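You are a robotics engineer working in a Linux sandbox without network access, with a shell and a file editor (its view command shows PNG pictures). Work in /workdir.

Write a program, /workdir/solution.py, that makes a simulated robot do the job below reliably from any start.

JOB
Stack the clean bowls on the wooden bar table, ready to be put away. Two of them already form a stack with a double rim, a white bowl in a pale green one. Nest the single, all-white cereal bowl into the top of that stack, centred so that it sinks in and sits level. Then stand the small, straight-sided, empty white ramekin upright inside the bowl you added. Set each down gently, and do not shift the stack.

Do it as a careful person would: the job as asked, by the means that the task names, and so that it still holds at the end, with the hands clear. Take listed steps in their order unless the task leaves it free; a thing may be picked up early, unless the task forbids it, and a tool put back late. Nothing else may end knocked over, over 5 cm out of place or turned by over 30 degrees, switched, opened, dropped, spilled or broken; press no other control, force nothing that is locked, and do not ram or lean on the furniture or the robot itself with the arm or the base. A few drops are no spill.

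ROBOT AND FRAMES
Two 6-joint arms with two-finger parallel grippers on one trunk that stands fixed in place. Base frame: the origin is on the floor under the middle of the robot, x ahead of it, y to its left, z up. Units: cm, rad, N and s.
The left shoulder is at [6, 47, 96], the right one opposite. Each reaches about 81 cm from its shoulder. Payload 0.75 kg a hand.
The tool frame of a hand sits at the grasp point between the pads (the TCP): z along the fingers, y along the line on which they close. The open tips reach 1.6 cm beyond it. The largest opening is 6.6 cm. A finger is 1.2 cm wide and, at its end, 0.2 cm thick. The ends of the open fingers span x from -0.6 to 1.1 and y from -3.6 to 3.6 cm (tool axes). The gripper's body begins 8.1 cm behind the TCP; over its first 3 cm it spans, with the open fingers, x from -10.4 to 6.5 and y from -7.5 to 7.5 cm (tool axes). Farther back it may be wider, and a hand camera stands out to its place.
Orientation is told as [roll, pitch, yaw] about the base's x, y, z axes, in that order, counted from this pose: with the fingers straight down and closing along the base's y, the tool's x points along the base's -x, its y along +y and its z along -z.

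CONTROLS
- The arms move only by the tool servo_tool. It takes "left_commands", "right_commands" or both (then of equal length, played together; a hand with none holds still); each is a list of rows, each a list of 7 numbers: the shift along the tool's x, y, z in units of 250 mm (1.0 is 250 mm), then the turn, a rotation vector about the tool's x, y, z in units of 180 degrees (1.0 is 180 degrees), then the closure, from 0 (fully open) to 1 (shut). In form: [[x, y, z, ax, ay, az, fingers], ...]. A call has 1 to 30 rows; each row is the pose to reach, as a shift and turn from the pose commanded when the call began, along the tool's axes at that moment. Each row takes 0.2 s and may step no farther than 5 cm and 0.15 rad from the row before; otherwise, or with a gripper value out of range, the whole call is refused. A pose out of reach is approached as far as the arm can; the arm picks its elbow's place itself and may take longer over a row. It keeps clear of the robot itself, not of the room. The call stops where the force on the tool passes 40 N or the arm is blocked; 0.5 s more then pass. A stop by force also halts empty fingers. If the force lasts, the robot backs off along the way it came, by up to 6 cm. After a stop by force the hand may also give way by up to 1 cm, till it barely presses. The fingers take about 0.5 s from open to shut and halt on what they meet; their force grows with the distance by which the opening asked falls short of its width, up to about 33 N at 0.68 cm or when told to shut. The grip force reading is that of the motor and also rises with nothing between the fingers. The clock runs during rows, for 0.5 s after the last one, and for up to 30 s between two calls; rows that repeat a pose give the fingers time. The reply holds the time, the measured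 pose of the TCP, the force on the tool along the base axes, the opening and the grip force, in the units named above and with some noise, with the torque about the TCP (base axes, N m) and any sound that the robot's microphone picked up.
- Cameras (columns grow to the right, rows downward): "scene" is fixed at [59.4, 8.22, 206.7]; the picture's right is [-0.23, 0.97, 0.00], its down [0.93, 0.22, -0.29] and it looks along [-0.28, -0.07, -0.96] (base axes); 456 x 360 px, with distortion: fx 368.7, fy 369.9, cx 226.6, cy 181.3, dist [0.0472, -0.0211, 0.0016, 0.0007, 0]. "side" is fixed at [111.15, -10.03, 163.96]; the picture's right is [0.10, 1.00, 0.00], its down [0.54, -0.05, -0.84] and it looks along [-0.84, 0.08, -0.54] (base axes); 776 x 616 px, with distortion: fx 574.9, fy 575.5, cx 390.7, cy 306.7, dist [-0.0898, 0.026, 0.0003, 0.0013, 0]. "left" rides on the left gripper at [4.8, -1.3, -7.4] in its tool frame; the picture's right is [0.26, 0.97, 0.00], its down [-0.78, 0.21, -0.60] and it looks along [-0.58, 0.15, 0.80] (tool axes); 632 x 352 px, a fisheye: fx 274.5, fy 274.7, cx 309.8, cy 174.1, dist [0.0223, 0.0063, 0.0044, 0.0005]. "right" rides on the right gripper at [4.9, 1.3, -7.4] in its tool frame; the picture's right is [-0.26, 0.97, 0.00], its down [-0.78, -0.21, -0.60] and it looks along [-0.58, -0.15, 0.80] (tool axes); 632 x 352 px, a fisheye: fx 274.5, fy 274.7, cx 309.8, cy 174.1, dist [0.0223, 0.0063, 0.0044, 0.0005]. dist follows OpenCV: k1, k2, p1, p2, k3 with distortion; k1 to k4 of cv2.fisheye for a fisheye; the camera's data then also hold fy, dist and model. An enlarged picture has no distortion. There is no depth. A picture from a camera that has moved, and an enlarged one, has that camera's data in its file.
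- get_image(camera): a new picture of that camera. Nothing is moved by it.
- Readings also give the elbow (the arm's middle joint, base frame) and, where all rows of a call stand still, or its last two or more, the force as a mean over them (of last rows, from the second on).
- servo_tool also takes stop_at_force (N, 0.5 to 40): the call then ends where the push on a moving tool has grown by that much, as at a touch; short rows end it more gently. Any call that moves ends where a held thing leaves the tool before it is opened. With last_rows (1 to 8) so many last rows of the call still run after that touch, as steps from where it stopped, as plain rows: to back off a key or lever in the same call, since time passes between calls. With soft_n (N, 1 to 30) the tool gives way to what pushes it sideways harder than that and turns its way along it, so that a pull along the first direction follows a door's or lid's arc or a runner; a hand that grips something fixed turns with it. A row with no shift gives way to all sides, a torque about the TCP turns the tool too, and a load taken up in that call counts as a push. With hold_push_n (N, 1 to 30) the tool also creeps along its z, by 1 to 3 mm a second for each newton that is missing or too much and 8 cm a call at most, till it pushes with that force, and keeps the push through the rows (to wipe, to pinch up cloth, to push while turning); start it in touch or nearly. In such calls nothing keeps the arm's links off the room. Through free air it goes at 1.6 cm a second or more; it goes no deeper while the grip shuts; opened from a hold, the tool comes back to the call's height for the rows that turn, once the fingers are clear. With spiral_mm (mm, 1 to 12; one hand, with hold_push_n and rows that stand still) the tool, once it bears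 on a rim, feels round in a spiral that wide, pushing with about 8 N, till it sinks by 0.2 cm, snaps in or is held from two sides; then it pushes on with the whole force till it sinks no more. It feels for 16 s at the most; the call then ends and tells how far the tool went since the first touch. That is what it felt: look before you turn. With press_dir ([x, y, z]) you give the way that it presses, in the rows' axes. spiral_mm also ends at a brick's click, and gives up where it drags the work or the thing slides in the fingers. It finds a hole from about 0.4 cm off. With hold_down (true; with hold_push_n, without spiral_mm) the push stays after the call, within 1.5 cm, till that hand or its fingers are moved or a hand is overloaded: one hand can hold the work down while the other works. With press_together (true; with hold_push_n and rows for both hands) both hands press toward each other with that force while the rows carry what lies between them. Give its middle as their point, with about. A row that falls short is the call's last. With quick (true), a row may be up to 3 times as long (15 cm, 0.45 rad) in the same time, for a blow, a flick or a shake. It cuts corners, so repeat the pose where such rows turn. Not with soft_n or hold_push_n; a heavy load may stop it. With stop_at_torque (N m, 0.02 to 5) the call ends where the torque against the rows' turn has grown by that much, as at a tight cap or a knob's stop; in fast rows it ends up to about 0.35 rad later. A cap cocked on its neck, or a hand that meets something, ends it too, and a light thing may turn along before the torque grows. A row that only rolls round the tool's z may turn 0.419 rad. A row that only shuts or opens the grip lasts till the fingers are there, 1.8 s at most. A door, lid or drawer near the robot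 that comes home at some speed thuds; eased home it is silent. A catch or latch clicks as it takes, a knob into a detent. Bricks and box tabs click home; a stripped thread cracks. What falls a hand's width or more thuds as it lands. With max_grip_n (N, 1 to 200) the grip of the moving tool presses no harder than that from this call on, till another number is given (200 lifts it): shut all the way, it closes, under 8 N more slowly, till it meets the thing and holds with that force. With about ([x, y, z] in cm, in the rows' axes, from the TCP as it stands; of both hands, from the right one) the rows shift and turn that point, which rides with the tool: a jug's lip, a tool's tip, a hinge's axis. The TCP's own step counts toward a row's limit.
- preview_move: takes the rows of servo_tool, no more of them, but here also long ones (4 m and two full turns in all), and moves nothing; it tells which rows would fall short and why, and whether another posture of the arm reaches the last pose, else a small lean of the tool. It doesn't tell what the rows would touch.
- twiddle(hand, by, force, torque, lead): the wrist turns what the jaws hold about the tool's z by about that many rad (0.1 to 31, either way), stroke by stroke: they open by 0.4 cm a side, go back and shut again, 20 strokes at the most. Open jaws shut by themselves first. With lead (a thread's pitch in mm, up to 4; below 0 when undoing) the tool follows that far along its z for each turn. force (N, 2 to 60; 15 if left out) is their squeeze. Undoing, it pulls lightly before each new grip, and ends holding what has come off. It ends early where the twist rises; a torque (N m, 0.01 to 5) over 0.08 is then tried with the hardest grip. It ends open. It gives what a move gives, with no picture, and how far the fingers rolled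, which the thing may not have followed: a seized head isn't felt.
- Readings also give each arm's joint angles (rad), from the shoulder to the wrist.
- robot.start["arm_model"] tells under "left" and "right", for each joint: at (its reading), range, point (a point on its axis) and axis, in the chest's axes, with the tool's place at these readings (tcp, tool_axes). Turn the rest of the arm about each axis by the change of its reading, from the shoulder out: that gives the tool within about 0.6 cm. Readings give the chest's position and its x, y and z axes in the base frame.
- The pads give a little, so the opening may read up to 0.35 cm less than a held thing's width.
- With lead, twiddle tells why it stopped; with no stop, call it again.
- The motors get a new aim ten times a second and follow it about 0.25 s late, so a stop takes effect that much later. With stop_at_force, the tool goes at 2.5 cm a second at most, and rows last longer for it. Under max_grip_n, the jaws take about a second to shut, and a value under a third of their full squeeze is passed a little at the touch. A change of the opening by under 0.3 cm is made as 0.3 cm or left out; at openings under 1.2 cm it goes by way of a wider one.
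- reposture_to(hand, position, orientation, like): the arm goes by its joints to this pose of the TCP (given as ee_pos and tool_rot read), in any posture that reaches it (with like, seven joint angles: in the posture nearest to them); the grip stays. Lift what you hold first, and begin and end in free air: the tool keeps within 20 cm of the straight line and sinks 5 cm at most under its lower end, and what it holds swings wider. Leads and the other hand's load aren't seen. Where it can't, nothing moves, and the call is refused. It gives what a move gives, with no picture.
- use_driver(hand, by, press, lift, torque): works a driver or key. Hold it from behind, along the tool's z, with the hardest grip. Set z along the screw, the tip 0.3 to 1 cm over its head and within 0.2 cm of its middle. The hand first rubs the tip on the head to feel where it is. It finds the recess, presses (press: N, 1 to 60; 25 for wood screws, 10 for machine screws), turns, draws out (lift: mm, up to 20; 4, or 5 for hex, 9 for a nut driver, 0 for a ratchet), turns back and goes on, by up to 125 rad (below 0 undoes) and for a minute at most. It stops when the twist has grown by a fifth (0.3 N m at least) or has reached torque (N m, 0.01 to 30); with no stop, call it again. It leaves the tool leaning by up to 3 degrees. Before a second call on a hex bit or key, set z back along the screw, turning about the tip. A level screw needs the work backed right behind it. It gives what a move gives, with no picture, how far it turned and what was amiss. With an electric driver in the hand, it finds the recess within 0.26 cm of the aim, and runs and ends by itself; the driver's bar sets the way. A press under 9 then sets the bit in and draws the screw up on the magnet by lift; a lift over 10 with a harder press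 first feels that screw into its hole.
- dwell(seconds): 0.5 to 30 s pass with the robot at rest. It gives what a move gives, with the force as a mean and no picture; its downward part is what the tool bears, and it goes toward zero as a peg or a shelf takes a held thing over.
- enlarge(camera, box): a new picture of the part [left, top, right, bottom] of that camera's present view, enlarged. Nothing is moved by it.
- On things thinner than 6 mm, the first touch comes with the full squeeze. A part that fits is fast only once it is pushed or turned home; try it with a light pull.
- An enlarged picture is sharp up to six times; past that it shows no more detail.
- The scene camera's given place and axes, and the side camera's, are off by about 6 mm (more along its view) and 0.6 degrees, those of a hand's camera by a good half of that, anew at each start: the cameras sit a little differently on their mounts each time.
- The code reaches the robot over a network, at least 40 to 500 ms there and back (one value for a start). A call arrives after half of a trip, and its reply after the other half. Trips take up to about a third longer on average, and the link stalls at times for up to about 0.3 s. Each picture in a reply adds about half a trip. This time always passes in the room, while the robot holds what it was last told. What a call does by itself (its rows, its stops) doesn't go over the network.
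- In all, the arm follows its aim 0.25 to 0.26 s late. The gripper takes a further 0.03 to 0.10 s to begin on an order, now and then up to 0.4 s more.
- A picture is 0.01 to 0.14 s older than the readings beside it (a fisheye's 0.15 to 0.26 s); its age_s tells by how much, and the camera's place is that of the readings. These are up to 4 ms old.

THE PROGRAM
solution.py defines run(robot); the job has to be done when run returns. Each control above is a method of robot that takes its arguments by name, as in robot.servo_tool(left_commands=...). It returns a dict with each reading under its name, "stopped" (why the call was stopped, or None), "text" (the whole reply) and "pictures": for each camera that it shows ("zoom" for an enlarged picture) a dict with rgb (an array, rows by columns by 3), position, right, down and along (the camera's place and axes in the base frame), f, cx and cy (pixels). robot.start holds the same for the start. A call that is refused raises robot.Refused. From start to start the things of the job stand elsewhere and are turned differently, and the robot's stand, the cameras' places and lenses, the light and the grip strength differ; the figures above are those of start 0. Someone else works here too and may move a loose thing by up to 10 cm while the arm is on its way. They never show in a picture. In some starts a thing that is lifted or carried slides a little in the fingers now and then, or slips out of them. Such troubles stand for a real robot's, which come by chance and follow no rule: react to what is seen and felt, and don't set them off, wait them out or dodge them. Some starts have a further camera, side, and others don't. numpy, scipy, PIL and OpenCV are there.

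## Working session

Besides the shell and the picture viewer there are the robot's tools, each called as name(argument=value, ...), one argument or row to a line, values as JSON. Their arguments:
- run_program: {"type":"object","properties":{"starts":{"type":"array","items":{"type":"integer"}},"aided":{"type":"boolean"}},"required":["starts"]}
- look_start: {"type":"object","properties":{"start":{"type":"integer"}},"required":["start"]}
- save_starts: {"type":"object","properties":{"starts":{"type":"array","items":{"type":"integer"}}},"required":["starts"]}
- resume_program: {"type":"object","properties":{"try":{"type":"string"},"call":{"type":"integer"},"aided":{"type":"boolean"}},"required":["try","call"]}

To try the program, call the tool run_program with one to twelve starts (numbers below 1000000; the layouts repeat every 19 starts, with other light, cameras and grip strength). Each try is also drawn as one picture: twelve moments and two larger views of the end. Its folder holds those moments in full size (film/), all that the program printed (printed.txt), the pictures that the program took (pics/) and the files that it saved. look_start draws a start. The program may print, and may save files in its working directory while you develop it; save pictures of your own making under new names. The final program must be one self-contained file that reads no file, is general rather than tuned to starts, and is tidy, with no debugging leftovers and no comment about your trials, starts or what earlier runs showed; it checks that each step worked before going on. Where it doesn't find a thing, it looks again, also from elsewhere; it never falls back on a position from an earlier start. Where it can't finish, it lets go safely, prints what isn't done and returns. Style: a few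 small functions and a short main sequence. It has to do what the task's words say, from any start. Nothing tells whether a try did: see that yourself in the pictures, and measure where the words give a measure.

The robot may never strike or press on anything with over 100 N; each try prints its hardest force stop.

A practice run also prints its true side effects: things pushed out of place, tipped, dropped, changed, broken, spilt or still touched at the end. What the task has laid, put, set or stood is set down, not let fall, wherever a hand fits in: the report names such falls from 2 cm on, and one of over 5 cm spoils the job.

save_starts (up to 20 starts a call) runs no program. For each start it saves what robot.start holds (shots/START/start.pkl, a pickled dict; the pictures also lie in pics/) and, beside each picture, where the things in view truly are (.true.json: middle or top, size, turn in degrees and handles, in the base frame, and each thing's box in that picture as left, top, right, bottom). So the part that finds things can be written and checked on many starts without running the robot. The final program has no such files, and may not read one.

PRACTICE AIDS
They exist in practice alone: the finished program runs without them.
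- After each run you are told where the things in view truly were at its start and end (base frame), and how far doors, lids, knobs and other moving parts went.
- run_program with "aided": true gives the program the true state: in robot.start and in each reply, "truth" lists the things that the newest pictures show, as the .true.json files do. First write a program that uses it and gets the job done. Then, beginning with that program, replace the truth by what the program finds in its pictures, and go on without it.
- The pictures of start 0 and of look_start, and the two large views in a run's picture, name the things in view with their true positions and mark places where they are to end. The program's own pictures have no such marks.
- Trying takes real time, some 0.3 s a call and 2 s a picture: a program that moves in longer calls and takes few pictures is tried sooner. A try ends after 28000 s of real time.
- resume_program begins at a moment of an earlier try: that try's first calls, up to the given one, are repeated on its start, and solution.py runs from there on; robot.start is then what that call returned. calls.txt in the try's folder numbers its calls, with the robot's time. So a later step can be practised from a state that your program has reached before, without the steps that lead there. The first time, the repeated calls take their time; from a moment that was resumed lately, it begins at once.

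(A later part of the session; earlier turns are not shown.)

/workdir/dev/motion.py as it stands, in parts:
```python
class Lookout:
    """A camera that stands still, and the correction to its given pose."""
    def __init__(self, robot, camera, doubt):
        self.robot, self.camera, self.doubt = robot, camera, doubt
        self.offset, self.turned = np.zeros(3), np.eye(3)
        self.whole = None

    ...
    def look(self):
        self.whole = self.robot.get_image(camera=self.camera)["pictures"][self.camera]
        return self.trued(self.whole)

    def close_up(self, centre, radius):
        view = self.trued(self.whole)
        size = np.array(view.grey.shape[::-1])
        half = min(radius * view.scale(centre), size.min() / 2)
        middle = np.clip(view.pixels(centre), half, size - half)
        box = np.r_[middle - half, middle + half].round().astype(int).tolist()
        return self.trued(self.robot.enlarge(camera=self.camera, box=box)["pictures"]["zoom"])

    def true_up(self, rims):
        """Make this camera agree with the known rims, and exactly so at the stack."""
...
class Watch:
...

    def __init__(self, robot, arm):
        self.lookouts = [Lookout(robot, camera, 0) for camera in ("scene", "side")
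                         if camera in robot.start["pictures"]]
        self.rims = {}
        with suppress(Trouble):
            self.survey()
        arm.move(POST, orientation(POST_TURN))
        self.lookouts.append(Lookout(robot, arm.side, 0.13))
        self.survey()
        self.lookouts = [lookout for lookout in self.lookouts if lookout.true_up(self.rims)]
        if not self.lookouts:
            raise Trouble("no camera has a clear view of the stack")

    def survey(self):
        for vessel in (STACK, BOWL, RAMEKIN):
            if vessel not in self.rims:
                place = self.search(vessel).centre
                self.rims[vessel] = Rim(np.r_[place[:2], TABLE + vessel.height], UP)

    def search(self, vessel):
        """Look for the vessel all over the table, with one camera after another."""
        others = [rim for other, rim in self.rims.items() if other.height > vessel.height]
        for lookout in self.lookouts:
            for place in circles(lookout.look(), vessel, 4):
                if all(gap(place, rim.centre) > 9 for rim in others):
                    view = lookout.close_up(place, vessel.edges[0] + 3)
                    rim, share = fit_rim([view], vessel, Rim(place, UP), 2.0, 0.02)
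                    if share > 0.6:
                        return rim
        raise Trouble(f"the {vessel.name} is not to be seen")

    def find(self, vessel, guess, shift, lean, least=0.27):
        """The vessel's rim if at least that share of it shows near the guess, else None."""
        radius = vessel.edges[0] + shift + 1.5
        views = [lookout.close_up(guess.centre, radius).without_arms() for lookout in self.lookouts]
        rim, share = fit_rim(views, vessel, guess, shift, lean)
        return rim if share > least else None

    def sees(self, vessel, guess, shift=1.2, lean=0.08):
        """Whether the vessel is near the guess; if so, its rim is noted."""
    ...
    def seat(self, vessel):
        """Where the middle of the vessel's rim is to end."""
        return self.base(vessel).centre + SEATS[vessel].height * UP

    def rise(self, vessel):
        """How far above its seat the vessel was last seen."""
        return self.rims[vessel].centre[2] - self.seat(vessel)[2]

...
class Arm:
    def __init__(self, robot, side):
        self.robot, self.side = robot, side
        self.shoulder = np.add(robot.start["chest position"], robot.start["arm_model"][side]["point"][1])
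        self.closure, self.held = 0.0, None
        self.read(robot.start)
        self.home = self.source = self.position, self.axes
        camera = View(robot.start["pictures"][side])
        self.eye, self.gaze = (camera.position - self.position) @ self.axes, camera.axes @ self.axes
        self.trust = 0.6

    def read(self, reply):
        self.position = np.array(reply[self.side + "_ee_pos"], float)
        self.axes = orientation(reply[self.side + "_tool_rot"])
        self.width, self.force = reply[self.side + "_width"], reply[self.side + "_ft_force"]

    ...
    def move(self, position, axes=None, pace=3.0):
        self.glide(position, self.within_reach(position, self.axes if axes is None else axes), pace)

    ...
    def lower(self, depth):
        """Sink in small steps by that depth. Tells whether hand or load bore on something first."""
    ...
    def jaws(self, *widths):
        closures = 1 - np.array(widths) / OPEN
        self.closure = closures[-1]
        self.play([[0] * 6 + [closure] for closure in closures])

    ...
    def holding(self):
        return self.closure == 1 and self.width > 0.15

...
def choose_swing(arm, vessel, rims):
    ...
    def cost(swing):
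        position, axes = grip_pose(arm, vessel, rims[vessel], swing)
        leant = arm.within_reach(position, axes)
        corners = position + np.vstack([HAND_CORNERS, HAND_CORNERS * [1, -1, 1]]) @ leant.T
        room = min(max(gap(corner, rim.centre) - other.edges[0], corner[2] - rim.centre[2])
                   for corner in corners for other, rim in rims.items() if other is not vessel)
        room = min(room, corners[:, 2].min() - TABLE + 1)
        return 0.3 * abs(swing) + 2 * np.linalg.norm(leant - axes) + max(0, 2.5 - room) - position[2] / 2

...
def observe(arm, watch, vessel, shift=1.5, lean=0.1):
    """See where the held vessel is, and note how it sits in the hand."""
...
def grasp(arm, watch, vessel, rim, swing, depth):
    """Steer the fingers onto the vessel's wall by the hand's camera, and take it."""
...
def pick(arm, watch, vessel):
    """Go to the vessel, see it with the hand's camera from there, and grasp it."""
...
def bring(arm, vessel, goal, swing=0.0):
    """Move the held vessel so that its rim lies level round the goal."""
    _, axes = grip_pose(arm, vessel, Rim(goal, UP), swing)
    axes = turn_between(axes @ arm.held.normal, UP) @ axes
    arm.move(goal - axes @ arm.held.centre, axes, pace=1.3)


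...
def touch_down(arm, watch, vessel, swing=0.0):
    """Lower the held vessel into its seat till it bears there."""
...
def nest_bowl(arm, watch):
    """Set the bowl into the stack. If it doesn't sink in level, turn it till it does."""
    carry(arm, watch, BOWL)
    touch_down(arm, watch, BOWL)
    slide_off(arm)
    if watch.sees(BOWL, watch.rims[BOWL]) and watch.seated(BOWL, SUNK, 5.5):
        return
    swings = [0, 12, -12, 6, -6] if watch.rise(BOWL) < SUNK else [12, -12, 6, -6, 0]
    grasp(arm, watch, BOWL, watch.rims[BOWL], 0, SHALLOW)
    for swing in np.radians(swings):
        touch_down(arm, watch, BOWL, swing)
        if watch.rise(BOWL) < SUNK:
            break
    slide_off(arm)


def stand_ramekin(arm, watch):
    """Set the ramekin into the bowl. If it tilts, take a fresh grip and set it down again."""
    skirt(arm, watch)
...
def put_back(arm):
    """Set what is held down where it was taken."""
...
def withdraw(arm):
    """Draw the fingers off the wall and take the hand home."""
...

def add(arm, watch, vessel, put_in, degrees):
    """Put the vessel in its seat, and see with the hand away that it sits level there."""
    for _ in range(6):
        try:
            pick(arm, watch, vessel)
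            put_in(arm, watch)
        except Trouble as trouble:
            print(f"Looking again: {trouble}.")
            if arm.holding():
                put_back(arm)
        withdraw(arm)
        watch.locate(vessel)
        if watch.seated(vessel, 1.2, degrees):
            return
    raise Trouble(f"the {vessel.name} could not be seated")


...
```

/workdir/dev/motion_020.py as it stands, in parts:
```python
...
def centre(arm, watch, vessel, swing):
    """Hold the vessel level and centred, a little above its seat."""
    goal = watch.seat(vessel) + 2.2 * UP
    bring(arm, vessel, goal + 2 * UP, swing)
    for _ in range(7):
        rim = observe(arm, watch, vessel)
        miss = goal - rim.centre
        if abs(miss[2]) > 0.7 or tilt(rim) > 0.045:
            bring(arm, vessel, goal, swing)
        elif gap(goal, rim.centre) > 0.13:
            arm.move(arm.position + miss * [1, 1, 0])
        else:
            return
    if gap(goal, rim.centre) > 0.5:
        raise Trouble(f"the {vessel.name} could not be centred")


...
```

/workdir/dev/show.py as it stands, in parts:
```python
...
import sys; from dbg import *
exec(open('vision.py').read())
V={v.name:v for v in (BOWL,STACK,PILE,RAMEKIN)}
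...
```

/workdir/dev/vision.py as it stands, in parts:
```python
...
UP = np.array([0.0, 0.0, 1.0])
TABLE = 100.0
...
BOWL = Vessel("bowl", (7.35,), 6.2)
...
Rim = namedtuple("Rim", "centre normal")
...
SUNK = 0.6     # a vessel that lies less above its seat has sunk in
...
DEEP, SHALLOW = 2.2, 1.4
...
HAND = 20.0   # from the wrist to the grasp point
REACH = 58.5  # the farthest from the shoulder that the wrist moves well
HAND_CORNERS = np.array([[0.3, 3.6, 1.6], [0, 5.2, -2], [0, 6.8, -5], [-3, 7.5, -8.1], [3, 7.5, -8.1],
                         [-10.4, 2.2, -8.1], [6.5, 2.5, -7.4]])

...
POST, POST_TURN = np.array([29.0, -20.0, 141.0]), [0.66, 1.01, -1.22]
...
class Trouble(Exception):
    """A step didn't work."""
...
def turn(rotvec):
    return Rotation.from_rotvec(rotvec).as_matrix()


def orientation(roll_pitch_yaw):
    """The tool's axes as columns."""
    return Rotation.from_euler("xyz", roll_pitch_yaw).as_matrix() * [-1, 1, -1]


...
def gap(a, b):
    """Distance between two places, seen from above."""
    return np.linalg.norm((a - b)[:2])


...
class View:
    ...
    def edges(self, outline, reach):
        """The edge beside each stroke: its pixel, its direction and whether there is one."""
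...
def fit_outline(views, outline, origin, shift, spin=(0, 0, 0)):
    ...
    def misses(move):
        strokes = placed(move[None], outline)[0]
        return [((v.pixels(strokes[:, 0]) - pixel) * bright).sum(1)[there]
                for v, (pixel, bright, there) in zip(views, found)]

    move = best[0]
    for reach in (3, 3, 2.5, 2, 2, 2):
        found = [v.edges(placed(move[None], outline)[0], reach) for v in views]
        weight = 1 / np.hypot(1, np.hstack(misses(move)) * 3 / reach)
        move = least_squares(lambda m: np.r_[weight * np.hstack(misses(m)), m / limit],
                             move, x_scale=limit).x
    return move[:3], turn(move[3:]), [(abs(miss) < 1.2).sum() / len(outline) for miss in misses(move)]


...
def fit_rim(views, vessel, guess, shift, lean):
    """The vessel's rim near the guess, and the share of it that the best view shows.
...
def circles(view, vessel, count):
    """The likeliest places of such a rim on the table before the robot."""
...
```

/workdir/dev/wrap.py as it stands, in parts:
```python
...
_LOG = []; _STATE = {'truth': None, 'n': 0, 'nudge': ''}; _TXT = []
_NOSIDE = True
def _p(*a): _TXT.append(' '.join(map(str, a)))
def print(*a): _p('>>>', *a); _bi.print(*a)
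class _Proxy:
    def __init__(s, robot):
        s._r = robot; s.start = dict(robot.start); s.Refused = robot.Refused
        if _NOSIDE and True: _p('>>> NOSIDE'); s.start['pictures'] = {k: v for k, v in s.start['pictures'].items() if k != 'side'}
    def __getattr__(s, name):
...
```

```bash
cd /workdir/dev; python3 - <<'E'
def sub(s,a,b,n=1):
    assert s.count(a)==n,(a,s.count(a))
    return s.replace(a,b)
m=open('motion.py').read()
m=sub(m,'''    swings = [0, 12, -12, 6, -6] if watch.rise(BOWL) < SUNK else [12, -12, 6, -6, 0]
    grasp(arm, watch, BOWL, watch.rims[BOWL], 0, SHALLOW)
    for swing in np.radians(swings):
        touch_down(arm, watch, BOWL, swing)
        if watch.rise(BOWL) < SUNK:
            break
''','''    grasp(arm, watch, BOWL, watch.rims[BOWL], 0, SHALLOW)
    rises = {}
    for swing in np.radians([0, 12, -12, 6, -6]):
        touch_down(arm, watch, BOWL, swing)
        rises[swing] = watch.rise(BOWL)
        if rises[swing] < SUNK:
            break
    else:
        touch_down(arm, watch, BOWL, min(rises, key=rises.get))
''')
m=sub(m,'''        return 0.3 * abs(swing) + 2 * np.linalg.norm(leant - axes) + max(0, 2.5 - room) - position[2] / 2''',
'''        strain = 0.3 * abs(swing) + 2 * np.linalg.norm(leant - axes)
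        return strain + max(0, 2.5 - room) - position[2] / 2''')
m=sub(m,'''        self.shoulder = np.add(robot.start["chest position"], robot.start["arm_model"][side]["point"][1])
''','''        joints = robot.start["arm_model"][side]["point"]
        self.shoulder = np.add(robot.start["chest position"], joints[1])
''')
open('motion.py','w').write(m)
v=open('vision.py').read()
v=sub(v,'''    return move[:3], turn(move[3:]), [(abs(miss) < 1.2).sum() / len(outline) for miss in misses(move)]
''','''    shares = [(abs(miss) < 1.2).sum() / len(outline) for miss in misses(move)]
    return move[:3], turn(move[3:]), shares
''')
v=sub(v,'''HAND_CORNERS = np.array([[0.3, 3.6, 1.6], [0, 5.2, -2], [0, 6.8, -5], [-3, 7.5, -8.1], [3, 7.5, -8.1],
                         [-10.4, 2.2, -8.1], [6.5, 2.5, -7.4]])''','''HAND_CORNERS = np.array([[0.3, 3.6, 1.6], [0, 5.2, -2], [0, 6.8, -5], [-3, 7.5, -8.1],
                         [3, 7.5, -8.1], [-10.4, 2.2, -8.1], [6.5, 2.5, -7.4]])''')
open('vision.py','w').write(v)
E
cat vision.py motion.py > ../solution.py; awk 'length>100{print FILENAME": "FNR": "length}' ../solution.py; wc -l ../solution.py; python3 -c "import sys; sys.path.insert(0,'..'); import solution"; grep -n "open(\|pickle\|truth" ../solution.py; sed -n '/^def take/,/^def sight/p;/^def carry/,/^def centre/p' ../solution.py
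```

```text
704 ../solution.py
def take(arm, watch, vessel):
    """Shut the fingers on the wall between them and lift the vessel a little."""
    arm.jaws(*np.linspace(arm.width, 0, 4)[1:], 0)
    arm.source = arm.position, arm.axes
    arm.note(watch.rims[vessel])
    arm.hoist(1.0)
    arm.move(arm.position + 2 * UP, pace=0.7)
    observe(arm, watch, vessel, 3.5, 0.2)


def sight(arm, vessel, guess, shift, lean):
def carry(arm, watch, vessel):
    """Raise the vessel beside what it goes into, and bring it over that."""
    def hold(aside):
        bring(arm, vessel, watch.base(vessel).centre + aside + (vessel.height + 2.2) * UP)
        observe(arm, watch, vessel, 2, 0.15)

    base = SEATS[vessel].base
    away = (watch.rims[vessel].centre - watch.seat(vessel)) * [1, 1, 0]
    hold(unit(away) * min(np.linalg.norm(away), BESIDE))
    hold(0)
    below = watch.find(base, watch.rims[base], 0.6, 0.01)
    if below is None or gap(below.centre, watch.seat(vessel)) > 0.7:
        hold(BESIDE * unit((arm.shoulder - watch.seat(vessel)) * [1, 1, 0]))
        watch.sees(base, watch.search(base), 1.2, 0.01)
        hold(0)


def skirt(arm, watch):
    """Carry the ramekin low round the stack, so that it is not raised at the table's near edge."""
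    middle = np.r_[watch.seat(RAMEKIN)[:2], TABLE + RAMEKIN.height + 2.5]
    away = (watch.rims[RAMEKIN].centre - middle) * [1, 1, 0]
    while away[0] < -7:
        away = BESIDE * unit(turn(-0.45 * UP) @ away)
        bring(arm, RAMEKIN, middle + away)
        observe(arm, watch, RAMEKIN, 2, 0.15)


def centre(arm, watch, vessel, swing):
```

run_program(
  starts=[200,201,202,203,204,205,206,207,208,209],
)

```text
start 200: the program ran to its end; ended at 311 s after 291 calls; force stops 1, the hardest at 40 N; side effects: none; picture: runs/026_start200/film.png
truly, at the start (base frame, cm): cereal bowl middle [45.0, -13.0, 103.1], turned 90.0 degrees; pantry bowl top [51.0, 7.0, 100.5], turned 90.0 degrees; ramekin middle [33.3, 9.1, 102.1], turned -4.0 degrees
truly, at the end (base frame, cm): cereal bowl middle [58.0, -12.3, 103.1], turned 140.0 degrees; pantry bowl top [51.0, 7.0, 100.5], turned 90.0 degrees; ramekin middle [33.3, 9.1, 102.1], turned -4.0 degrees; sage bowl middle [51.0, 7.0, 104.0], turned 90.0 degrees; cereal bowl middle [51.0, 7.0, 103.1], turned 90.0 degrees
Looking again: the bowl has moved.
Looking again: a move was stopped: stopped in row 3 (left hand): the force on the tool passed its limit at 40 N (the readings are from after the stop); the commanded pose is now the measured one.
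Looking again: the fingers could not be set on the bowl.
Looking again: the fingers could not be set on the bowl.
Looking again: the fingers could not be set on the bowl.
Looking again: the fingers could not be set on the bowl.
Not put in place: the bowl and the ramekin; the bowl could not be seated.

start 201: the program ran to its end; ended at 230 s after 208 calls; force stops 0; side effects: none; picture: runs/026_start201/film.png
truly, at the start (base frame, cm): cereal bowl middle [40.0, -8.0, 103.1], turned 90.0 degrees; pantry bowl top [46.0, 12.0, 100.5], turned 90.0 degrees; ramekin middle [28.0, 13.3, 102.1], turned 80.0 degrees; sage bowl middle [46.0, 12.0, 104.0], turned 90.0 degrees; cereal bowl middle [46.0, 12.0, 103.1], turned 90.0 degrees
truly, at the end (base frame, cm): cereal bowl middle [45.9, 12.1, 105.2], turned 125.0 degrees; pantry bowl top [45.9, 12.0, 100.5], turned 89.0 degrees; ramekin middle [45.8, 11.8, 105.6], turned 88.0 degrees; sage bowl middle [45.9, 12.0, 104.1], turned 89.0 degrees; cereal bowl middle [45.9, 12.0, 103.1], turned 89.0 degrees
The bowl is nested in the stack, and the ramekin stands in it.

start 202: the program ran to its end; ended at 334 s after 260 calls; force stops 0; side effects: none; picture: runs/026_start202/film.png
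truly, at the start (base frame, cm): cereal bowl middle [31.1, -15.4, 103.1], turned 87.0 degrees; pantry bowl top [46.0, 7.0, 100.5], turned 90.0 degrees; ramekin middle [30.5, 5.4, 102.1], turned 54.0 degrees; sage bowl middle [46.0, 7.0, 104.0], turned 90.0 degrees; cereal bowl middle [46.0, 7.0, 103.1], turned 90.0 degrees
truly, at the end (base frame, cm): cereal bowl middle [45.8, 7.0, 105.1], turned 89.0 degrees; pantry bowl top [45.8, 7.0, 100.5], turned 89.0 degrees; ramekin middle [45.9, 6.9, 105.5], turned 47.0 degrees; sage bowl middle [45.8, 7.0, 104.1], turned 89.0 degrees
Looking again: a move was stopped: stopped in row 1 (left hand): the held thing left the tool; the commanded pose is now the measured one.
Looking again: the bowl has moved.
The bowl is nested in the stack, and the ramekin stands in it.

start 203: the program ran to its end; ended at 241 s after 209 calls; force stops 0; side effects: none; picture: runs/026_start203/film.png
truly, at the start (base frame, cm): cereal bowl middle [32.6, -16.3, 103.1], turned 98.0 degrees; pantry bowl top [46.0, 7.0, 100.5], turned 90.0 degrees; ramekin middle [31.6, 4.4, 102.1], turned -177.0 degrees; sage bowl middle [46.0, 7.0, 104.0], turned 90.0 degrees
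truly, at the end (base frame, cm): cereal bowl middle [45.6, 7.2, 105.1], turned 125.0 degrees; pantry bowl top [45.6, 7.2, 100.5], turned 89.0 degrees; ramekin middle [45.6, 7.3, 105.5], turned -161.0 degrees; sage bowl middle [45.6, 7.2, 104.1], turned 89.0 degrees; cereal bowl middle [45.6, 7.2, 103.1], turned 89.0 degrees
The bowl is nested in the stack, and the ramekin stands in it.

start 204: the program ran to its end; ended at 284 s after 221 calls; force stops 0; side effects: none; picture: runs/026_start204/film.png
truly, at the start (base frame, cm): cereal bowl middle [33.6, -13.9, 103.1], turned 4.0 degrees; pantry bowl top [46.0, 7.0, 100.5], turned 90.0 degrees; ramekin middle [32.5, 5.9, 102.1], turned -81.0 degrees; sage bowl middle [46.0, 7.0, 104.0], turned 90.0 degrees; cereal bowl middle [46.0, 7.0, 103.1], turned 90.0 degrees
truly, at the end (base frame, cm): cereal bowl middle [46.0, 7.2, 105.1], turned 20.0 degrees; pantry bowl top [46.0, 7.2, 100.5], turned 92.0 degrees; ramekin middle [46.1, 7.2, 105.5], turned -70.0 degrees; sage bowl middle [46.0, 7.2, 104.1], turned 92.0 degrees
The bowl is nested in the stack, and the ramekin stands in it.

start 205: the program ran to its end; ended at 259 s after 213 calls; force stops 0; side effects: none; picture: runs/026_start205/film.png
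truly, at the start (base frame, cm): cereal bowl middle [40.0, -8.0, 103.1], turned 90.0 degrees; pantry bowl top [46.0, 12.0, 100.5], turned 90.0 degrees; ramekin middle [28.5, 7.1, 102.1], turned -100.0 degrees; sage bowl middle [46.0, 12.0, 104.0], turned 90.0 degrees; cereal bowl middle [46.0, 12.0, 103.1], turned 90.0 degrees
truly, at the end (base frame, cm): cereal bowl middle [45.7, 12.2, 105.1], turned 126.0 degrees; pantry bowl top [45.7, 12.2, 100.5], turned 90.0 degrees; ramekin middle [45.7, 12.2, 105.5], turned -80.0 degrees; sage bowl middle [45.7, 12.2, 104.1], turned 90.0 degrees; cereal bowl middle [45.7, 12.2, 103.1], turned 90.0 degrees
The bowl is nested in the stack, and the ramekin stands in it.

start 206: the program ran to its end; ended at 279 s after 214 calls; force stops 0; side effects: none; picture: runs/026_start206/film.png
truly, at the start (base frame, cm): cereal bowl middle [40.0, -13.0, 103.1], turned 90.0 degrees; pantry bowl top [46.0, 7.0, 100.5], turned 90.0 degrees; ramekin middle [32.2, 2.1, 102.1], turned -94.0 degrees; sage bowl middle [46.0, 7.0, 104.0], turned 90.0 degrees
truly, at the end (base frame, cm): cereal bowl middle [45.6, 7.1, 105.1], turned 87.0 degrees; pantry bowl top [45.6, 7.1, 100.5], turned 87.0 degrees; ramekin middle [45.5, 7.0, 105.5], turned -79.0 degrees
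The bowl is nested in the stack, and the ramekin stands in it.

start 207: the program ran to its end; ended at 86 s after 76 calls; force stops 0; side effects: cereal bowl tipped; picture: runs/026_start207/film.png
truly, at the start (base frame, cm): cereal bowl middle [37.3, -8.6, 103.1], turned -84.0 degrees; pantry bowl top [51.0, 12.0, 100.5], turned 90.0 degrees; ramekin middle [34.3, 6.1, 102.1], turned -165.0 degrees; sage bowl middle [51.0, 12.0, 104.0], turned 90.0 degrees; cereal bowl middle [51.0, 12.0, 103.1], turned 90.0 degrees
truly, at the end (base frame, cm): cereal bowl middle [39.2, 0.8, 104.5], turned -93.0 degrees; pantry bowl top [51.0, 12.0, 100.5], turned 90.0 degrees; ramekin middle [33.6, 7.0, 102.1], turned -164.0 degrees; sage bowl middle [51.0, 12.0, 104.0], turned 90.0 degrees; cereal bowl middle [51.0, 12.0, 103.1], turned 90.0 degrees
Looking again: a move was stopped: stopped in row 10 (left hand): the held thing left the tool; the commanded pose is now the measured one.
Not put in place: the bowl and the ramekin; the bowl is not to be seen.

start 208: the program ran to its end; ended at 238 s after 212 calls; force stops 0; side effects: none; picture: runs/026_start208/film.png
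truly, at the start (base frame, cm): cereal bowl middle [45.0, -8.0, 103.1], turned 90.0 degrees; pantry bowl top [51.0, 12.0, 100.5], turned 90.0 degrees; ramekin middle [33.5, 6.9, 102.1], turned -78.0 degrees; sage bowl middle [51.0, 12.0, 104.0], turned 90.0 degrees; cereal bowl middle [51.0, 12.0, 103.1], turned 90.0 degrees
truly, at the end (base frame, cm): cereal bowl middle [50.7, 12.0, 105.1], turned 123.0 degrees; pantry bowl top [50.7, 12.0, 100.5], turned 87.0 degrees; ramekin middle [50.7, 12.0, 105.5], turned -62.0 degrees; sage bowl middle [50.7, 12.0, 104.1], turned 87.0 degrees; cereal bowl middle [50.7, 12.0, 103.1], turned 87.0 degrees
The bowl is nested in the stack, and the ramekin stands in it.

start 209: the program ran to its end; ended at 228 s after 207 calls; force stops 0; side effects: none; picture: runs/026_start209/film.png
truly, at the start (base frame, cm): cereal bowl middle [45.0, -3.0, 103.1], turned 90.0 degrees; pantry bowl top [51.0, 17.0, 100.5], turned 90.0 degrees; ramekin middle [33.8, 18.4, 102.1], turned -4.0 degrees; sage bowl middle [51.0, 17.0, 104.0], turned 90.0 degrees; cereal bowl middle [51.0, 17.0, 103.1], turned 90.0 degrees
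truly, at the end (base frame, cm): cereal bowl middle [50.8, 17.3, 105.1], turned 127.0 degrees; pantry bowl top [50.8, 17.3, 100.5], turned 91.0 degrees; ramekin middle [50.8, 17.3, 105.5], turned 17.0 degrees; sage bowl middle [50.8, 17.3, 104.1], turned 91.0 degrees; cereal bowl middle [50.8, 17.3, 103.1], turned 91.0 degrees
The bowl is nested in the stack, and the ramekin stands in it.
```

```bash
cd /workdir/dev; cp vision.py vision_026.py; cp motion.py motion_026.py; cp ../solution.py solution_026.py; cd ../runs; ls 026_start207/film 026_start200/film | tr '\n' ' '; ls 026_start207/pics/*.png | tail -22 | xargs -n1 basename | tr '\n' ' '; head -c 600 026_start200/calls.txt
```

```text
026_start200/film: 00_0s.png 01_9s.png 02_31s.png 03_54s.png 04_74s.png 05_97s.png 06_124s.png 07_149s.png 08_185s.png 09_227s.png 10_268s.png 11_311s.png  026_start207/film: 00_0s.png 01_2s.png 02_3s.png 03_9s.png 04_23s.png 05_36s.png 06_42s.png 07_55s.png 08_67s.png 09_76s.png 10_81s.png 11_86s.png 033_left.png 048_zoom.png 049_zoom.png 050_zoom.png 069_zoom.png 070_zoom.png 071_zoom.png 072_zoom.png 073_zoom.png 074_zoom.png 075_scene.png 076_zoom.png 077_zoom.png 078_zoom.png 079_side.png 080_zoom.png 081_zoom.png 082_zoom.png 083_right.png 084_zoom.png 085_zoom.png 087_zoom.png 1 0.1 s get_image
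2 0.8 s enlarge
3 1.5 s enlarge
4 2.2 s get_image
5 2.8 s enlarge
6 3.3 s get_image
7 3.9 s enlarge
8 9.0 s servo_tool
9 9.1 s get_image
10 10.0 s enlarge
11 10.6 s get_image
12 11.9 s enlarge
13 12.7 s get_image
14 13.9 s enlarge
15 19.1 s servo_tool
16 19.3 s get_image
17 22.4 s servo_tool
18 22.5 s get_image
19 25.0 s servo_tool
20 25.2 s get_image
21 27.8 s servo_tool
22 27.9 s get_image
23 29.8 s servo_tool
24 31.0 s servo_tool
25 32.2 s servo_tool
26 33.5 s servo_tool
27 34.7 s servo_tool
28 35.9 s servo_tool
29 37.1 s servo_tool
30 38.4 s servo_tool
31 39.6 s servo_too
```

```bash
cd /workdir/runs; python3 - <<'E'
from PIL import Image
fs=['026_start207/pics/077_zoom.png','026_start207/pics/079_side.png','026_start207/pics/083_right.png','026_start200/film/02_31s.png','026_start200/film/04_74s.png','026_start200/film/06_124s.png']
fs[0]='026_start207/pics/075_scene.png'
m=Image.new('RGB',(1260,660))
for i,f in enumerate(fs):
    im=Image.open(f).convert('RGB'); print(im.size)
    if 'scene' in f: im=im.crop((150,130,370,305))
    if 'side' in f: im=im.crop((330,300,610,520))
    if 'right' in f: im=im.crop((130,20,510,320))
    im=im.resize((420,330)); m.paste(im,(i%3*420,i//3*330))
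m.save('/workdir/m1.png')
E
```

```text
(456, 360)
(776, 616)
(632, 352)
(640, 400)
(640, 400)
(640, 400)
```

View /workdir/m1.png

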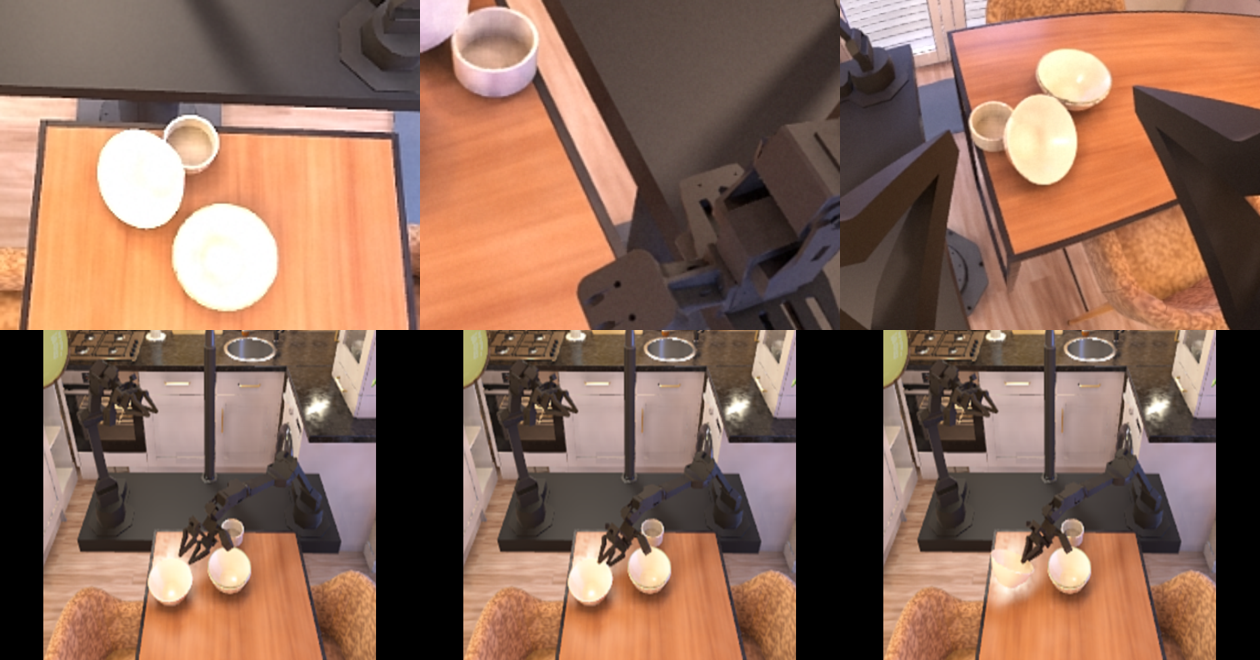

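```bash
cd /workdir/dev; python3 - <<'E'
def sub(s,a,b,n=1):
    assert s.count(a)==n,(a,s.count(a))
    return s.replace(a,b)
v=open('vision.py').read()
v=sub(v,'''REACH = 58.5  # the farthest from the shoulder that the wrist moves well
''','''REACH = 58.5  # the farthest from the shoulder that the wrist moves well
FAR = 72.5    # the farthest from the shoulder that a bowl can be taken
''')
open('vision.py','w').write(v)
m=open('motion.py').read()
a=m.index('    def __init__(self, robot, arm):'); b=m.index('    def survey(')
m=m[:a]+'''    def __init__(self, robot, arm):
        self.robot, self.arm = robot, arm
        self.set_up()

    def set_up(self):
        """Post the resting hand, find the vessels and make the cameras agree on them."""
        self.lookouts = [Lookout(self.robot, camera, 0) for camera in ("scene", "side")
                         if camera in self.robot.start["pictures"]]
        self.rims = {}
        with suppress(Trouble):
            self.survey()
        self.arm.move(POST, orientation(POST_TURN))
        self.lookouts.append(Lookout(self.robot, self.arm.side, 0.13))
        self.survey()
        self.lookouts = [lookout for lookout in self.lookouts if lookout.true_up(self.rims)]
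        if len(self.lookouts) < 2:
            raise Trouble("too few cameras have a clear view of the stack")

'''+m[b:]
a=m.index('    def search('); b=m.index('    def find(')
m=m[:a]+'''    def search(self, vessel):
        """Look for the vessel all over the table: with one camera after another for it
        standing, then with all of them for it lying aslant."""
        others = [rim for other, rim in self.rims.items() if other.height > vessel.height]
        doubtful = []
        for lookout in self.lookouts:
            for place in circles(lookout.look(), vessel, 4):
                if all(gap(place, rim.centre) > 9 for rim in others):
                    view = lookout.close_up(place, vessel.edges[0] + 3)
                    rim, share = fit_rim([view], vessel, Rim(place, UP), 2.0, 0.02)
                    if share > 0.6:
                        return rim
                    doubtful.append(place)
        for place in doubtful:
            rim = self.find(vessel, Rim(place + UP, UP), 3.0, 0.65, least=0.6)
            if rim is not None:
                return rim
        raise Trouble(f"the {vessel.name} is not to be seen")

'''+m[b:]
m=sub(m,'''def add(arm, watch''','''def fetch(arm, watch):
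    """With the resting hand, set the bowl down on the robot's side of the stack."""
    watch.lookouts = [lookout for lookout in watch.lookouts if lookout.camera != arm.side]
    place = np.r_[watch.seat(BOWL)[:2] + [-8, -19.5], TABLE + BOWL.height]
    with suppress(Trouble):
        pick(arm, watch, BOWL)
        for height in (2.5, 1.5):
            bring(arm, BOWL, place + height * UP)
            observe(arm, watch, BOWL, 2, 0.15)
        if arm.lower(3.5):
            arm.jaws(arm.width + 0.75)
    if arm.holding():
        put_back(arm)
    withdraw(arm)
    watch.set_up()


def add(arm, watch''')
m=sub(m,'''    for _ in range(6):
        try:
''','''    for _ in range(6):
        if vessel is BOWL and gap(watch.rims[BOWL].centre, arm.shoulder) > FAR:
            fetch(watch.arm, watch)
            continue
        try:
''')
m=sub(m,"for _ in range(6):","for _ in range(7):")
open('motion.py','w').write(m)
w=open('wrap.py').read()
w=sub(w,"_NOSIDE = True","_NOSIDE = False")
open('wrap.py','w').write(w)
E
cat vision.py motion.py wrap.py > ../solution.py; python3 -c "import sys; sys.path.insert(0,'..'); import solution"
```

```text
(no output)
```

run_program(
  starts=[200,207],
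  aided=true,
)

```text
start 200: the program ran to its end; ended at 289 s after 265 calls; force stops 0; side effects: none; picture: runs/027_start200/film.png
truly, at the start (base frame, cm): cereal bowl middle [45.0, -13.0, 103.1], turned 90.0 degrees; pantry bowl top [51.0, 7.0, 100.5], turned 90.0 degrees; ramekin middle [33.3, 9.1, 102.1], turned -4.0 degrees
truly, at the end (base frame, cm): cereal bowl middle [50.6, 6.8, 105.1], turned 120.0 degrees; pantry bowl top [50.6, 6.8, 100.5], turned 84.0 degrees; ramekin middle [50.7, 6.8, 105.5], turned 3.0 degrees
The bowl is nested in the stack, and the ramekin stands in it.

start 207: the program ran to its end; ended at 403 s after 391 calls; force stops 0; side effects: none; picture: runs/027_start207/film.png
truly, at the start (base frame, cm): cereal bowl middle [37.3, -8.6, 103.1], turned -84.0 degrees; pantry bowl top [51.0, 12.0, 100.5], turned 90.0 degrees; ramekin middle [34.3, 6.1, 102.1], turned -165.0 degrees; sage bowl middle [51.0, 12.0, 104.0], turned 90.0 degrees; cereal bowl middle [51.0, 12.0, 103.1], turned 90.0 degrees
truly, at the end (base frame, cm): cereal bowl middle [50.6, 12.1, 105.1], turned -61.0 degrees; pantry bowl top [50.6, 12.1, 100.5], turned 83.0 degrees; ramekin middle [50.6, 12.1, 105.5], turned -150.0 degrees; sage bowl middle [50.6, 12.1, 104.1], turned 83.0 degrees; cereal bowl middle [50.6, 12.1, 103.1], turned 83.0 degrees
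The bowl is nested in the stack, and the ramekin stands in it.
```

```bash
cd /workdir/dev; python3 - <<'E'
w=open('wrap.py').read()
import pickle
s=pickle.load(open('/workdir/shots/100/start.pkl','rb'))
pts={k:{'point':[list(map(float,p)) for p in s['arm_model'][k]['point'][:2]]} for k in('left','right')}
w=w.replace("        if _NOSIDE and",f"""        if 'left' not in s.start.get('pictures', {{}}) or 'right' not in s.start['pictures']:
            s.start = dict(robot.dwell(seconds=0.5)); s.start['pictures'] = {{c: robot.get_image(camera=c)['pictures'][c] for c in ('scene', 'side', 'left', 'right')}}
        s.start.setdefault('arm_model', {pts!r}); s.start.setdefault('chest position', [0, 0, 96])
        if _NOSIDE and""")
open('wrap.py','w').write(w)
E
cat vision.py motion.py wrap.py > ../solution.py; python3 -c "import sys; sys.path.insert(0,'..'); import solution"; for s in 200 207; do head -75 ../runs/026_start$s/calls.txt | awk '{k=substr($4,1,1); if(k!=p){printf " %s:%s",$1,k}; p=k}'; echo; done
```

```text
 1:g 2:e 4:g 5:e 6:g 7:e 8:s 9:g 10:e 11:g 12:e 13:g 14:e 15:s 16:g 17:s 18:g 19:s 20:g 21:s 22:g 23:s 40:e 46:g 47:e 48:s 49:g 50:s 51:g 52:s 53:g 54:s 64:g 65:s
 1:g 2:e 4:g 5:e 6:g 7:e 8:s 9:g 10:e 11:g 12:e 13:g 14:e 15:s 16:g 17:s 18:g 19:s 20:g 21:s 29:g 30:s 41:e 44:s 58:e 64:g 65:e 68:g 69:e 72:g 73:e
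```

```bash
cd /workdir/dev; cat vision.py
```

```text
"""Nest the single cereal bowl in the stack of two, then stand the ramekin inside it.

Every vessel is located by fitting a circle of known size to its rim. The left hand works and
steers its grasps by its own camera; the right hand's camera and the fixed ones guide the
setting down. Lengths are in cm, angles in rad, places in the base frame.
"""
from collections import namedtuple
from contextlib import suppress

import cv2
import numpy as np
from scipy.optimize import least_squares
from scipy.spatial.transform import Rotation

UP = np.array([0.0, 0.0, 1.0])
TABLE = 100.0

# edges: radii of the rim's edges, negative where the brighter side is the outer one.
Vessel = namedtuple("Vessel", "name edges height")
BOWL = Vessel("bowl", (7.35,), 6.2)
STACK = Vessel("stack", (7.35, 6.98), 7.1)
PILE = Vessel("stack of three", (7.35,), 8.2)
RAMEKIN = Vessel("ramekin", (4.29, -3.87), 4.25)
Rim = namedtuple("Rim", "centre normal")

# What each vessel goes into, how far its rim then lies above that one's, and how far above
# that seat the fingers may let it go.
Seat = namedtuple("Seat", "base height leeway")
SEATS = {BOWL: Seat(STACK, 1.0, 1.8), RAMEKIN: Seat(PILE, -0.45, 0.8)}
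SUNK = 0.6     # a vessel that lies less above its seat has sunk in
BESIDE = 15.0  # a carried vessel clears the stack at this distance from its middle

# The fingers pinch the wall at this radius, sloping with it and leaning along it. They reach
# deep for carrying; beside a nested vessel there is room for a shallow, narrow grip only.
Grip = namedtuple("Grip", "radius slope lean most_swing narrow")
GRIPS = {BOWL: Grip(7.2, np.radians(25), 0.0, 60, 2.4),
         RAMEKIN: Grip(4.08, 0.0, np.radians(35), 20, 1.7)}
DEEP, SHALLOW = 2.2, 1.4

OPEN = 6.6    # the fingers' widest opening
TIP = 1.6     # from the grasp point to the fingertips
HAND = 20.0   # from the wrist to the grasp point
REACH = 58.5  # the farthest from the shoulder that the wrist moves well
FAR = 72.5    # the farthest from the shoulder that a bowl can be taken
HAND_CORNERS = np.array([[0.3, 3.6, 1.6], [0, 5.2, -2], [0, 6.8, -5], [-3, 7.5, -8.1],
                         [3, 7.5, -8.1], [-10.4, 2.2, -8.1], [6.5, 2.5, -7.4]])

# From here the right hand's camera looks down on the table, clear of the left arm.
POST, POST_TURN = np.array([29.0, -20.0, 141.0]), [0.66, 1.01, -1.22]

# Corners of an open finger's outline in the tool frame, as the hand's camera sees it.
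FINGER = np.array([[-0.73, 3.36, -1.4], [-0.18, 3.36, 1.6], [0.8, 3.36, 1.6],
                   [0.8, 3.56, 1.6], [1.46, 4.67, -1.4]])


class Trouble(Exception):
    """A step didn't work."""


# ---------------------------------------------------------------- geometry

def unit(v):
    return v / np.linalg.norm(v, axis=-1, keepdims=True)


def turn(rotvec):
    return Rotation.from_rotvec(rotvec).as_matrix()


def orientation(roll_pitch_yaw):
    """The tool's axes as columns."""
    return Rotation.from_euler("xyz", roll_pitch_yaw).as_matrix() * [-1, 1, -1]


def turn_between(a, b):
    """The smallest rotation that takes direction a to direction b."""
    return Rotation.align_vectors([b], [a])[0].as_matrix()


def tilt(rim):
    return np.arccos(np.clip(rim.normal[2], -1, 1))


def gap(a, b):
    """Distance between two places, seen from above."""
    return np.linalg.norm((a - b)[:2])


# ---------------------------------------------------------------- seeing

class View:
    """A picture with its camera. An outline is an array of short strokes (pairs of points)
    that run with the brighter side on their left."""

    def __init__(self, picture):
        self.lens = picture
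        self.position = np.array(picture["position"], float)
        self.axes = np.array([picture[k] for k in ("right", "down", "along")], float)
        self.grey = picture["rgb"].astype(np.float32) @ np.float32([0.25, 0.25, 0.5])
        self.room = np.full(self.grey.shape, np.inf)

    def without_arms(self):
        """This view, from now on blind to the edges on and along the robot's dark parts."""
        light = self.lens["rgb"].max(2)
        lit = light > 0.42 * np.percentile(light, 99)
        self.room = cv2.distanceTransform(lit.astype(np.uint8), cv2.DIST_L2, 3)
        return self

    def pixels(self, points):
        x, y, z = np.moveaxis((points - self.position) @ self.axes.T, -1, 0)
        k, r = self.lens.get("dist"), np.hypot(x, y) + 1e-9
        if self.lens.get("model") == "fisheye":
            angle = np.arctan2(r, z)
            stretch = angle * np.polyval([*k[::-1], 1], angle ** 2) / r
            x, y = x * stretch, y * stretch
        else:
            x, y = x / np.maximum(z, 1), y / np.maximum(z, 1)
            if k is not None:
                r2 = np.minimum(x * x + y * y, 1.5)
                stretch = 1 + k[0] * r2 + k[1] * r2 ** 2 + 2 * (k[2] * y + k[3] * x)
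                x, y = x * stretch + k[3] * r2, y * stretch + k[2] * r2
        f = self.lens["f"]
        return np.stack([f * x + self.lens["cx"], self.lens.get("fy", f) * y + self.lens["cy"]], -1)

    def scale(self, point):
        """Pixels per cm at that point."""
        return self.lens["f"] / np.linalg.norm(point - self.position)

    def trace(self, outline):
        """The strokes' pixels, their directions toward the brighter side, and their lengths."""
        ends = self.pixels(outline)
        along = ends[..., 1, :] - ends[..., 0, :] + 1e-9
        return ends[..., 0, :], unit(along)[..., ::-1] * [1, -1], np.linalg.norm(along, axis=-1)

    def contrast(self, pixels, bright, blur):
        """The step in brightness at these pixels, toward bright and across it."""
        soft = cv2.GaussianBlur(self.grey, (0, 0), blur)
        slope = np.dstack(np.gradient(soft)[::-1]) * 2.5 * blur
        slope[self.room < 1.5 * blur + 1.5] = 0
        step = cv2.remap(slope, pixels.astype(np.float32), None, cv2.INTER_CUBIC)
        return (step * bright).sum(-1), (step[..., ::-1] * bright * [1, -1]).sum(-1)

    def match(self, outlines, blur, faint=10):
        """How well each outline lies on edges, from 0 to 1."""
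        pixels, bright, length = self.trace(outlines)
        step, across = self.contrast(pixels, bright, max(blur, 0.8))
        clear = np.maximum(step - abs(across), 0) / (np.hypot(step, across) + faint)
        return np.average(clear, -1, np.sqrt(length))

    def edges(self, outline, reach):
        """The edge beside each stroke: its pixel, its direction and whether there is one."""
        pixels, bright, _ = self.trace(outline)
        line = pixels[:, None] + np.linspace(-reach, reach, 41)[:, None] * bright[:, None]
        step, across = self.contrast(line, bright[:, None], 1.0)
        peak = np.arange(len(line)), step.argmax(1)
        there = (peak[1] % 40 > 0) & (step[peak] > 4) & (step[peak] > 2 * abs(across[peak]))
        return line[peak], bright, there


def fit_outline(views, outline, origin, shift, spin=(0, 0, 0)):
    """Move an outline onto the views' edges, by up to about shift along each axis and spin
    about each axis through origin. Gives the shift, the turn and, for each view, the share
    of the outline that it bears out."""
    limit = np.r_[np.ones(3) * shift, spin] + 1e-6
    middle, lever = outline.mean((0, 1)), np.linalg.norm(outline - origin, axis=-1).mean()

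    def placed(moves, strokes):
        points = (strokes.reshape(-1, 3) - origin) @ turn(moves[:, 3:]).transpose(0, 2, 1)
        return (points + origin + moves[:, None, :3]).reshape(len(moves), -1, 2, 3)

    random = np.random.default_rng(0)
    moves = random.uniform(-limit, limit, (4000, 6))
    blur = np.clip(max(shift, max(spin) * lever) / 6, 0.12, 0.8)
    while blur > 0.03:
        outlines = placed(moves, outline[::3])
        score = np.mean([v.match(outlines, blur * v.scale(middle)) for v in views], 0)
        best = moves[np.argsort(0.01 * ((moves / limit) ** 2).sum(1) - score)[:30]]
        step = np.minimum(limit / 2, blur / np.repeat([1, lever], 3))
        moves = np.vstack([best, best.repeat(40, 0) + random.normal(0, step, (1200, 6))])
        blur *= 0.7

    def misses(move):
        strokes = placed(move[None], outline)[0]
        return [((v.pixels(strokes[:, 0]) - pixel) * bright).sum(1)[there]
                for v, (pixel, bright, there) in zip(views, found)]

    move = best[0]
    for reach in (3, 3, 2.5, 2, 2, 2):
        found = [v.edges(placed(move[None], outline)[0], reach) for v in views]
        weight = 1 / np.hypot(1, np.hstack(misses(move)) * 3 / reach)
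        move = least_squares(lambda m: np.r_[weight * np.hstack(misses(m)), m / limit],
                             move, x_scale=limit).x
    shares = [(abs(miss) < 1.2).sum() / len(outline) for miss in misses(move)]
    return move[:3], turn(move[3:]), shares


def rim_outline(edges, count=120):
    angle = np.linspace(0, 2 * np.pi, count, endpoint=False)[:, None]
    rings = [(abs(r), angle + [0, np.sign(r) * 0.002]) for r in edges]
    return np.vstack([r * np.stack([np.cos(a), np.sin(a), 0 * a], -1) for r, a in rings])


def fit_rim(views, vessel, guess, shift, lean):
    """The vessel's rim near the guess, and the share of it that the best view shows.
    Views that show next to nothing of it are left out."""
    outline = guess.centre + rim_outline(vessel.edges) @ turn_between(UP, guess.normal).T
    fits = [fit_outline(views, outline, guess.centre, reach, (lean, lean, 0))
            for reach in {min(shift, 2), shift}]
    moved, turned, shares = max(fits, key=lambda fit: max(fit[2]))
    clear = [view for view, share in zip(views, shares) if share > 0.2]
    if 0 < len(clear) < len(views):
        return fit_rim(clear, vessel, guess, shift, lean)
    return Rim(guess.centre + moved, turned @ guess.normal), max(shares)


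def finger_outline():
    strokes = np.array([[a + t * (b - a), a + (t + 0.01) * (b - a)]
                        for a, b in (FINGER[[0, 1]], FINGER[[1, 2]], FINGER[[3, 4]])
                        for t in np.linspace(0.15, 0.85, 21)])
    return np.vstack([strokes, strokes[:, ::-1] * [1, -1, 1]])


def circles(view, vessel, count):
    """The likeliest places of such a rim on the table before the robot."""
    grid = np.mgrid[18:76:0.5, -40:46:0.5].reshape(2, -1).T
    places = np.c_[grid, np.full(len(grid), TABLE + vessel.height)]
    outlines = places[:, None, None] + rim_outline(vessel.edges[:1], 36)
    score = view.match(outlines, 0.3 * view.scale(places.mean(0)), faint=30)
    best = []
    for _ in range(count):
        best.append(places[score.argmax()])
        score[np.linalg.norm(places - best[-1], axis=1) < vessel.edges[0]] = -1
    return best
```

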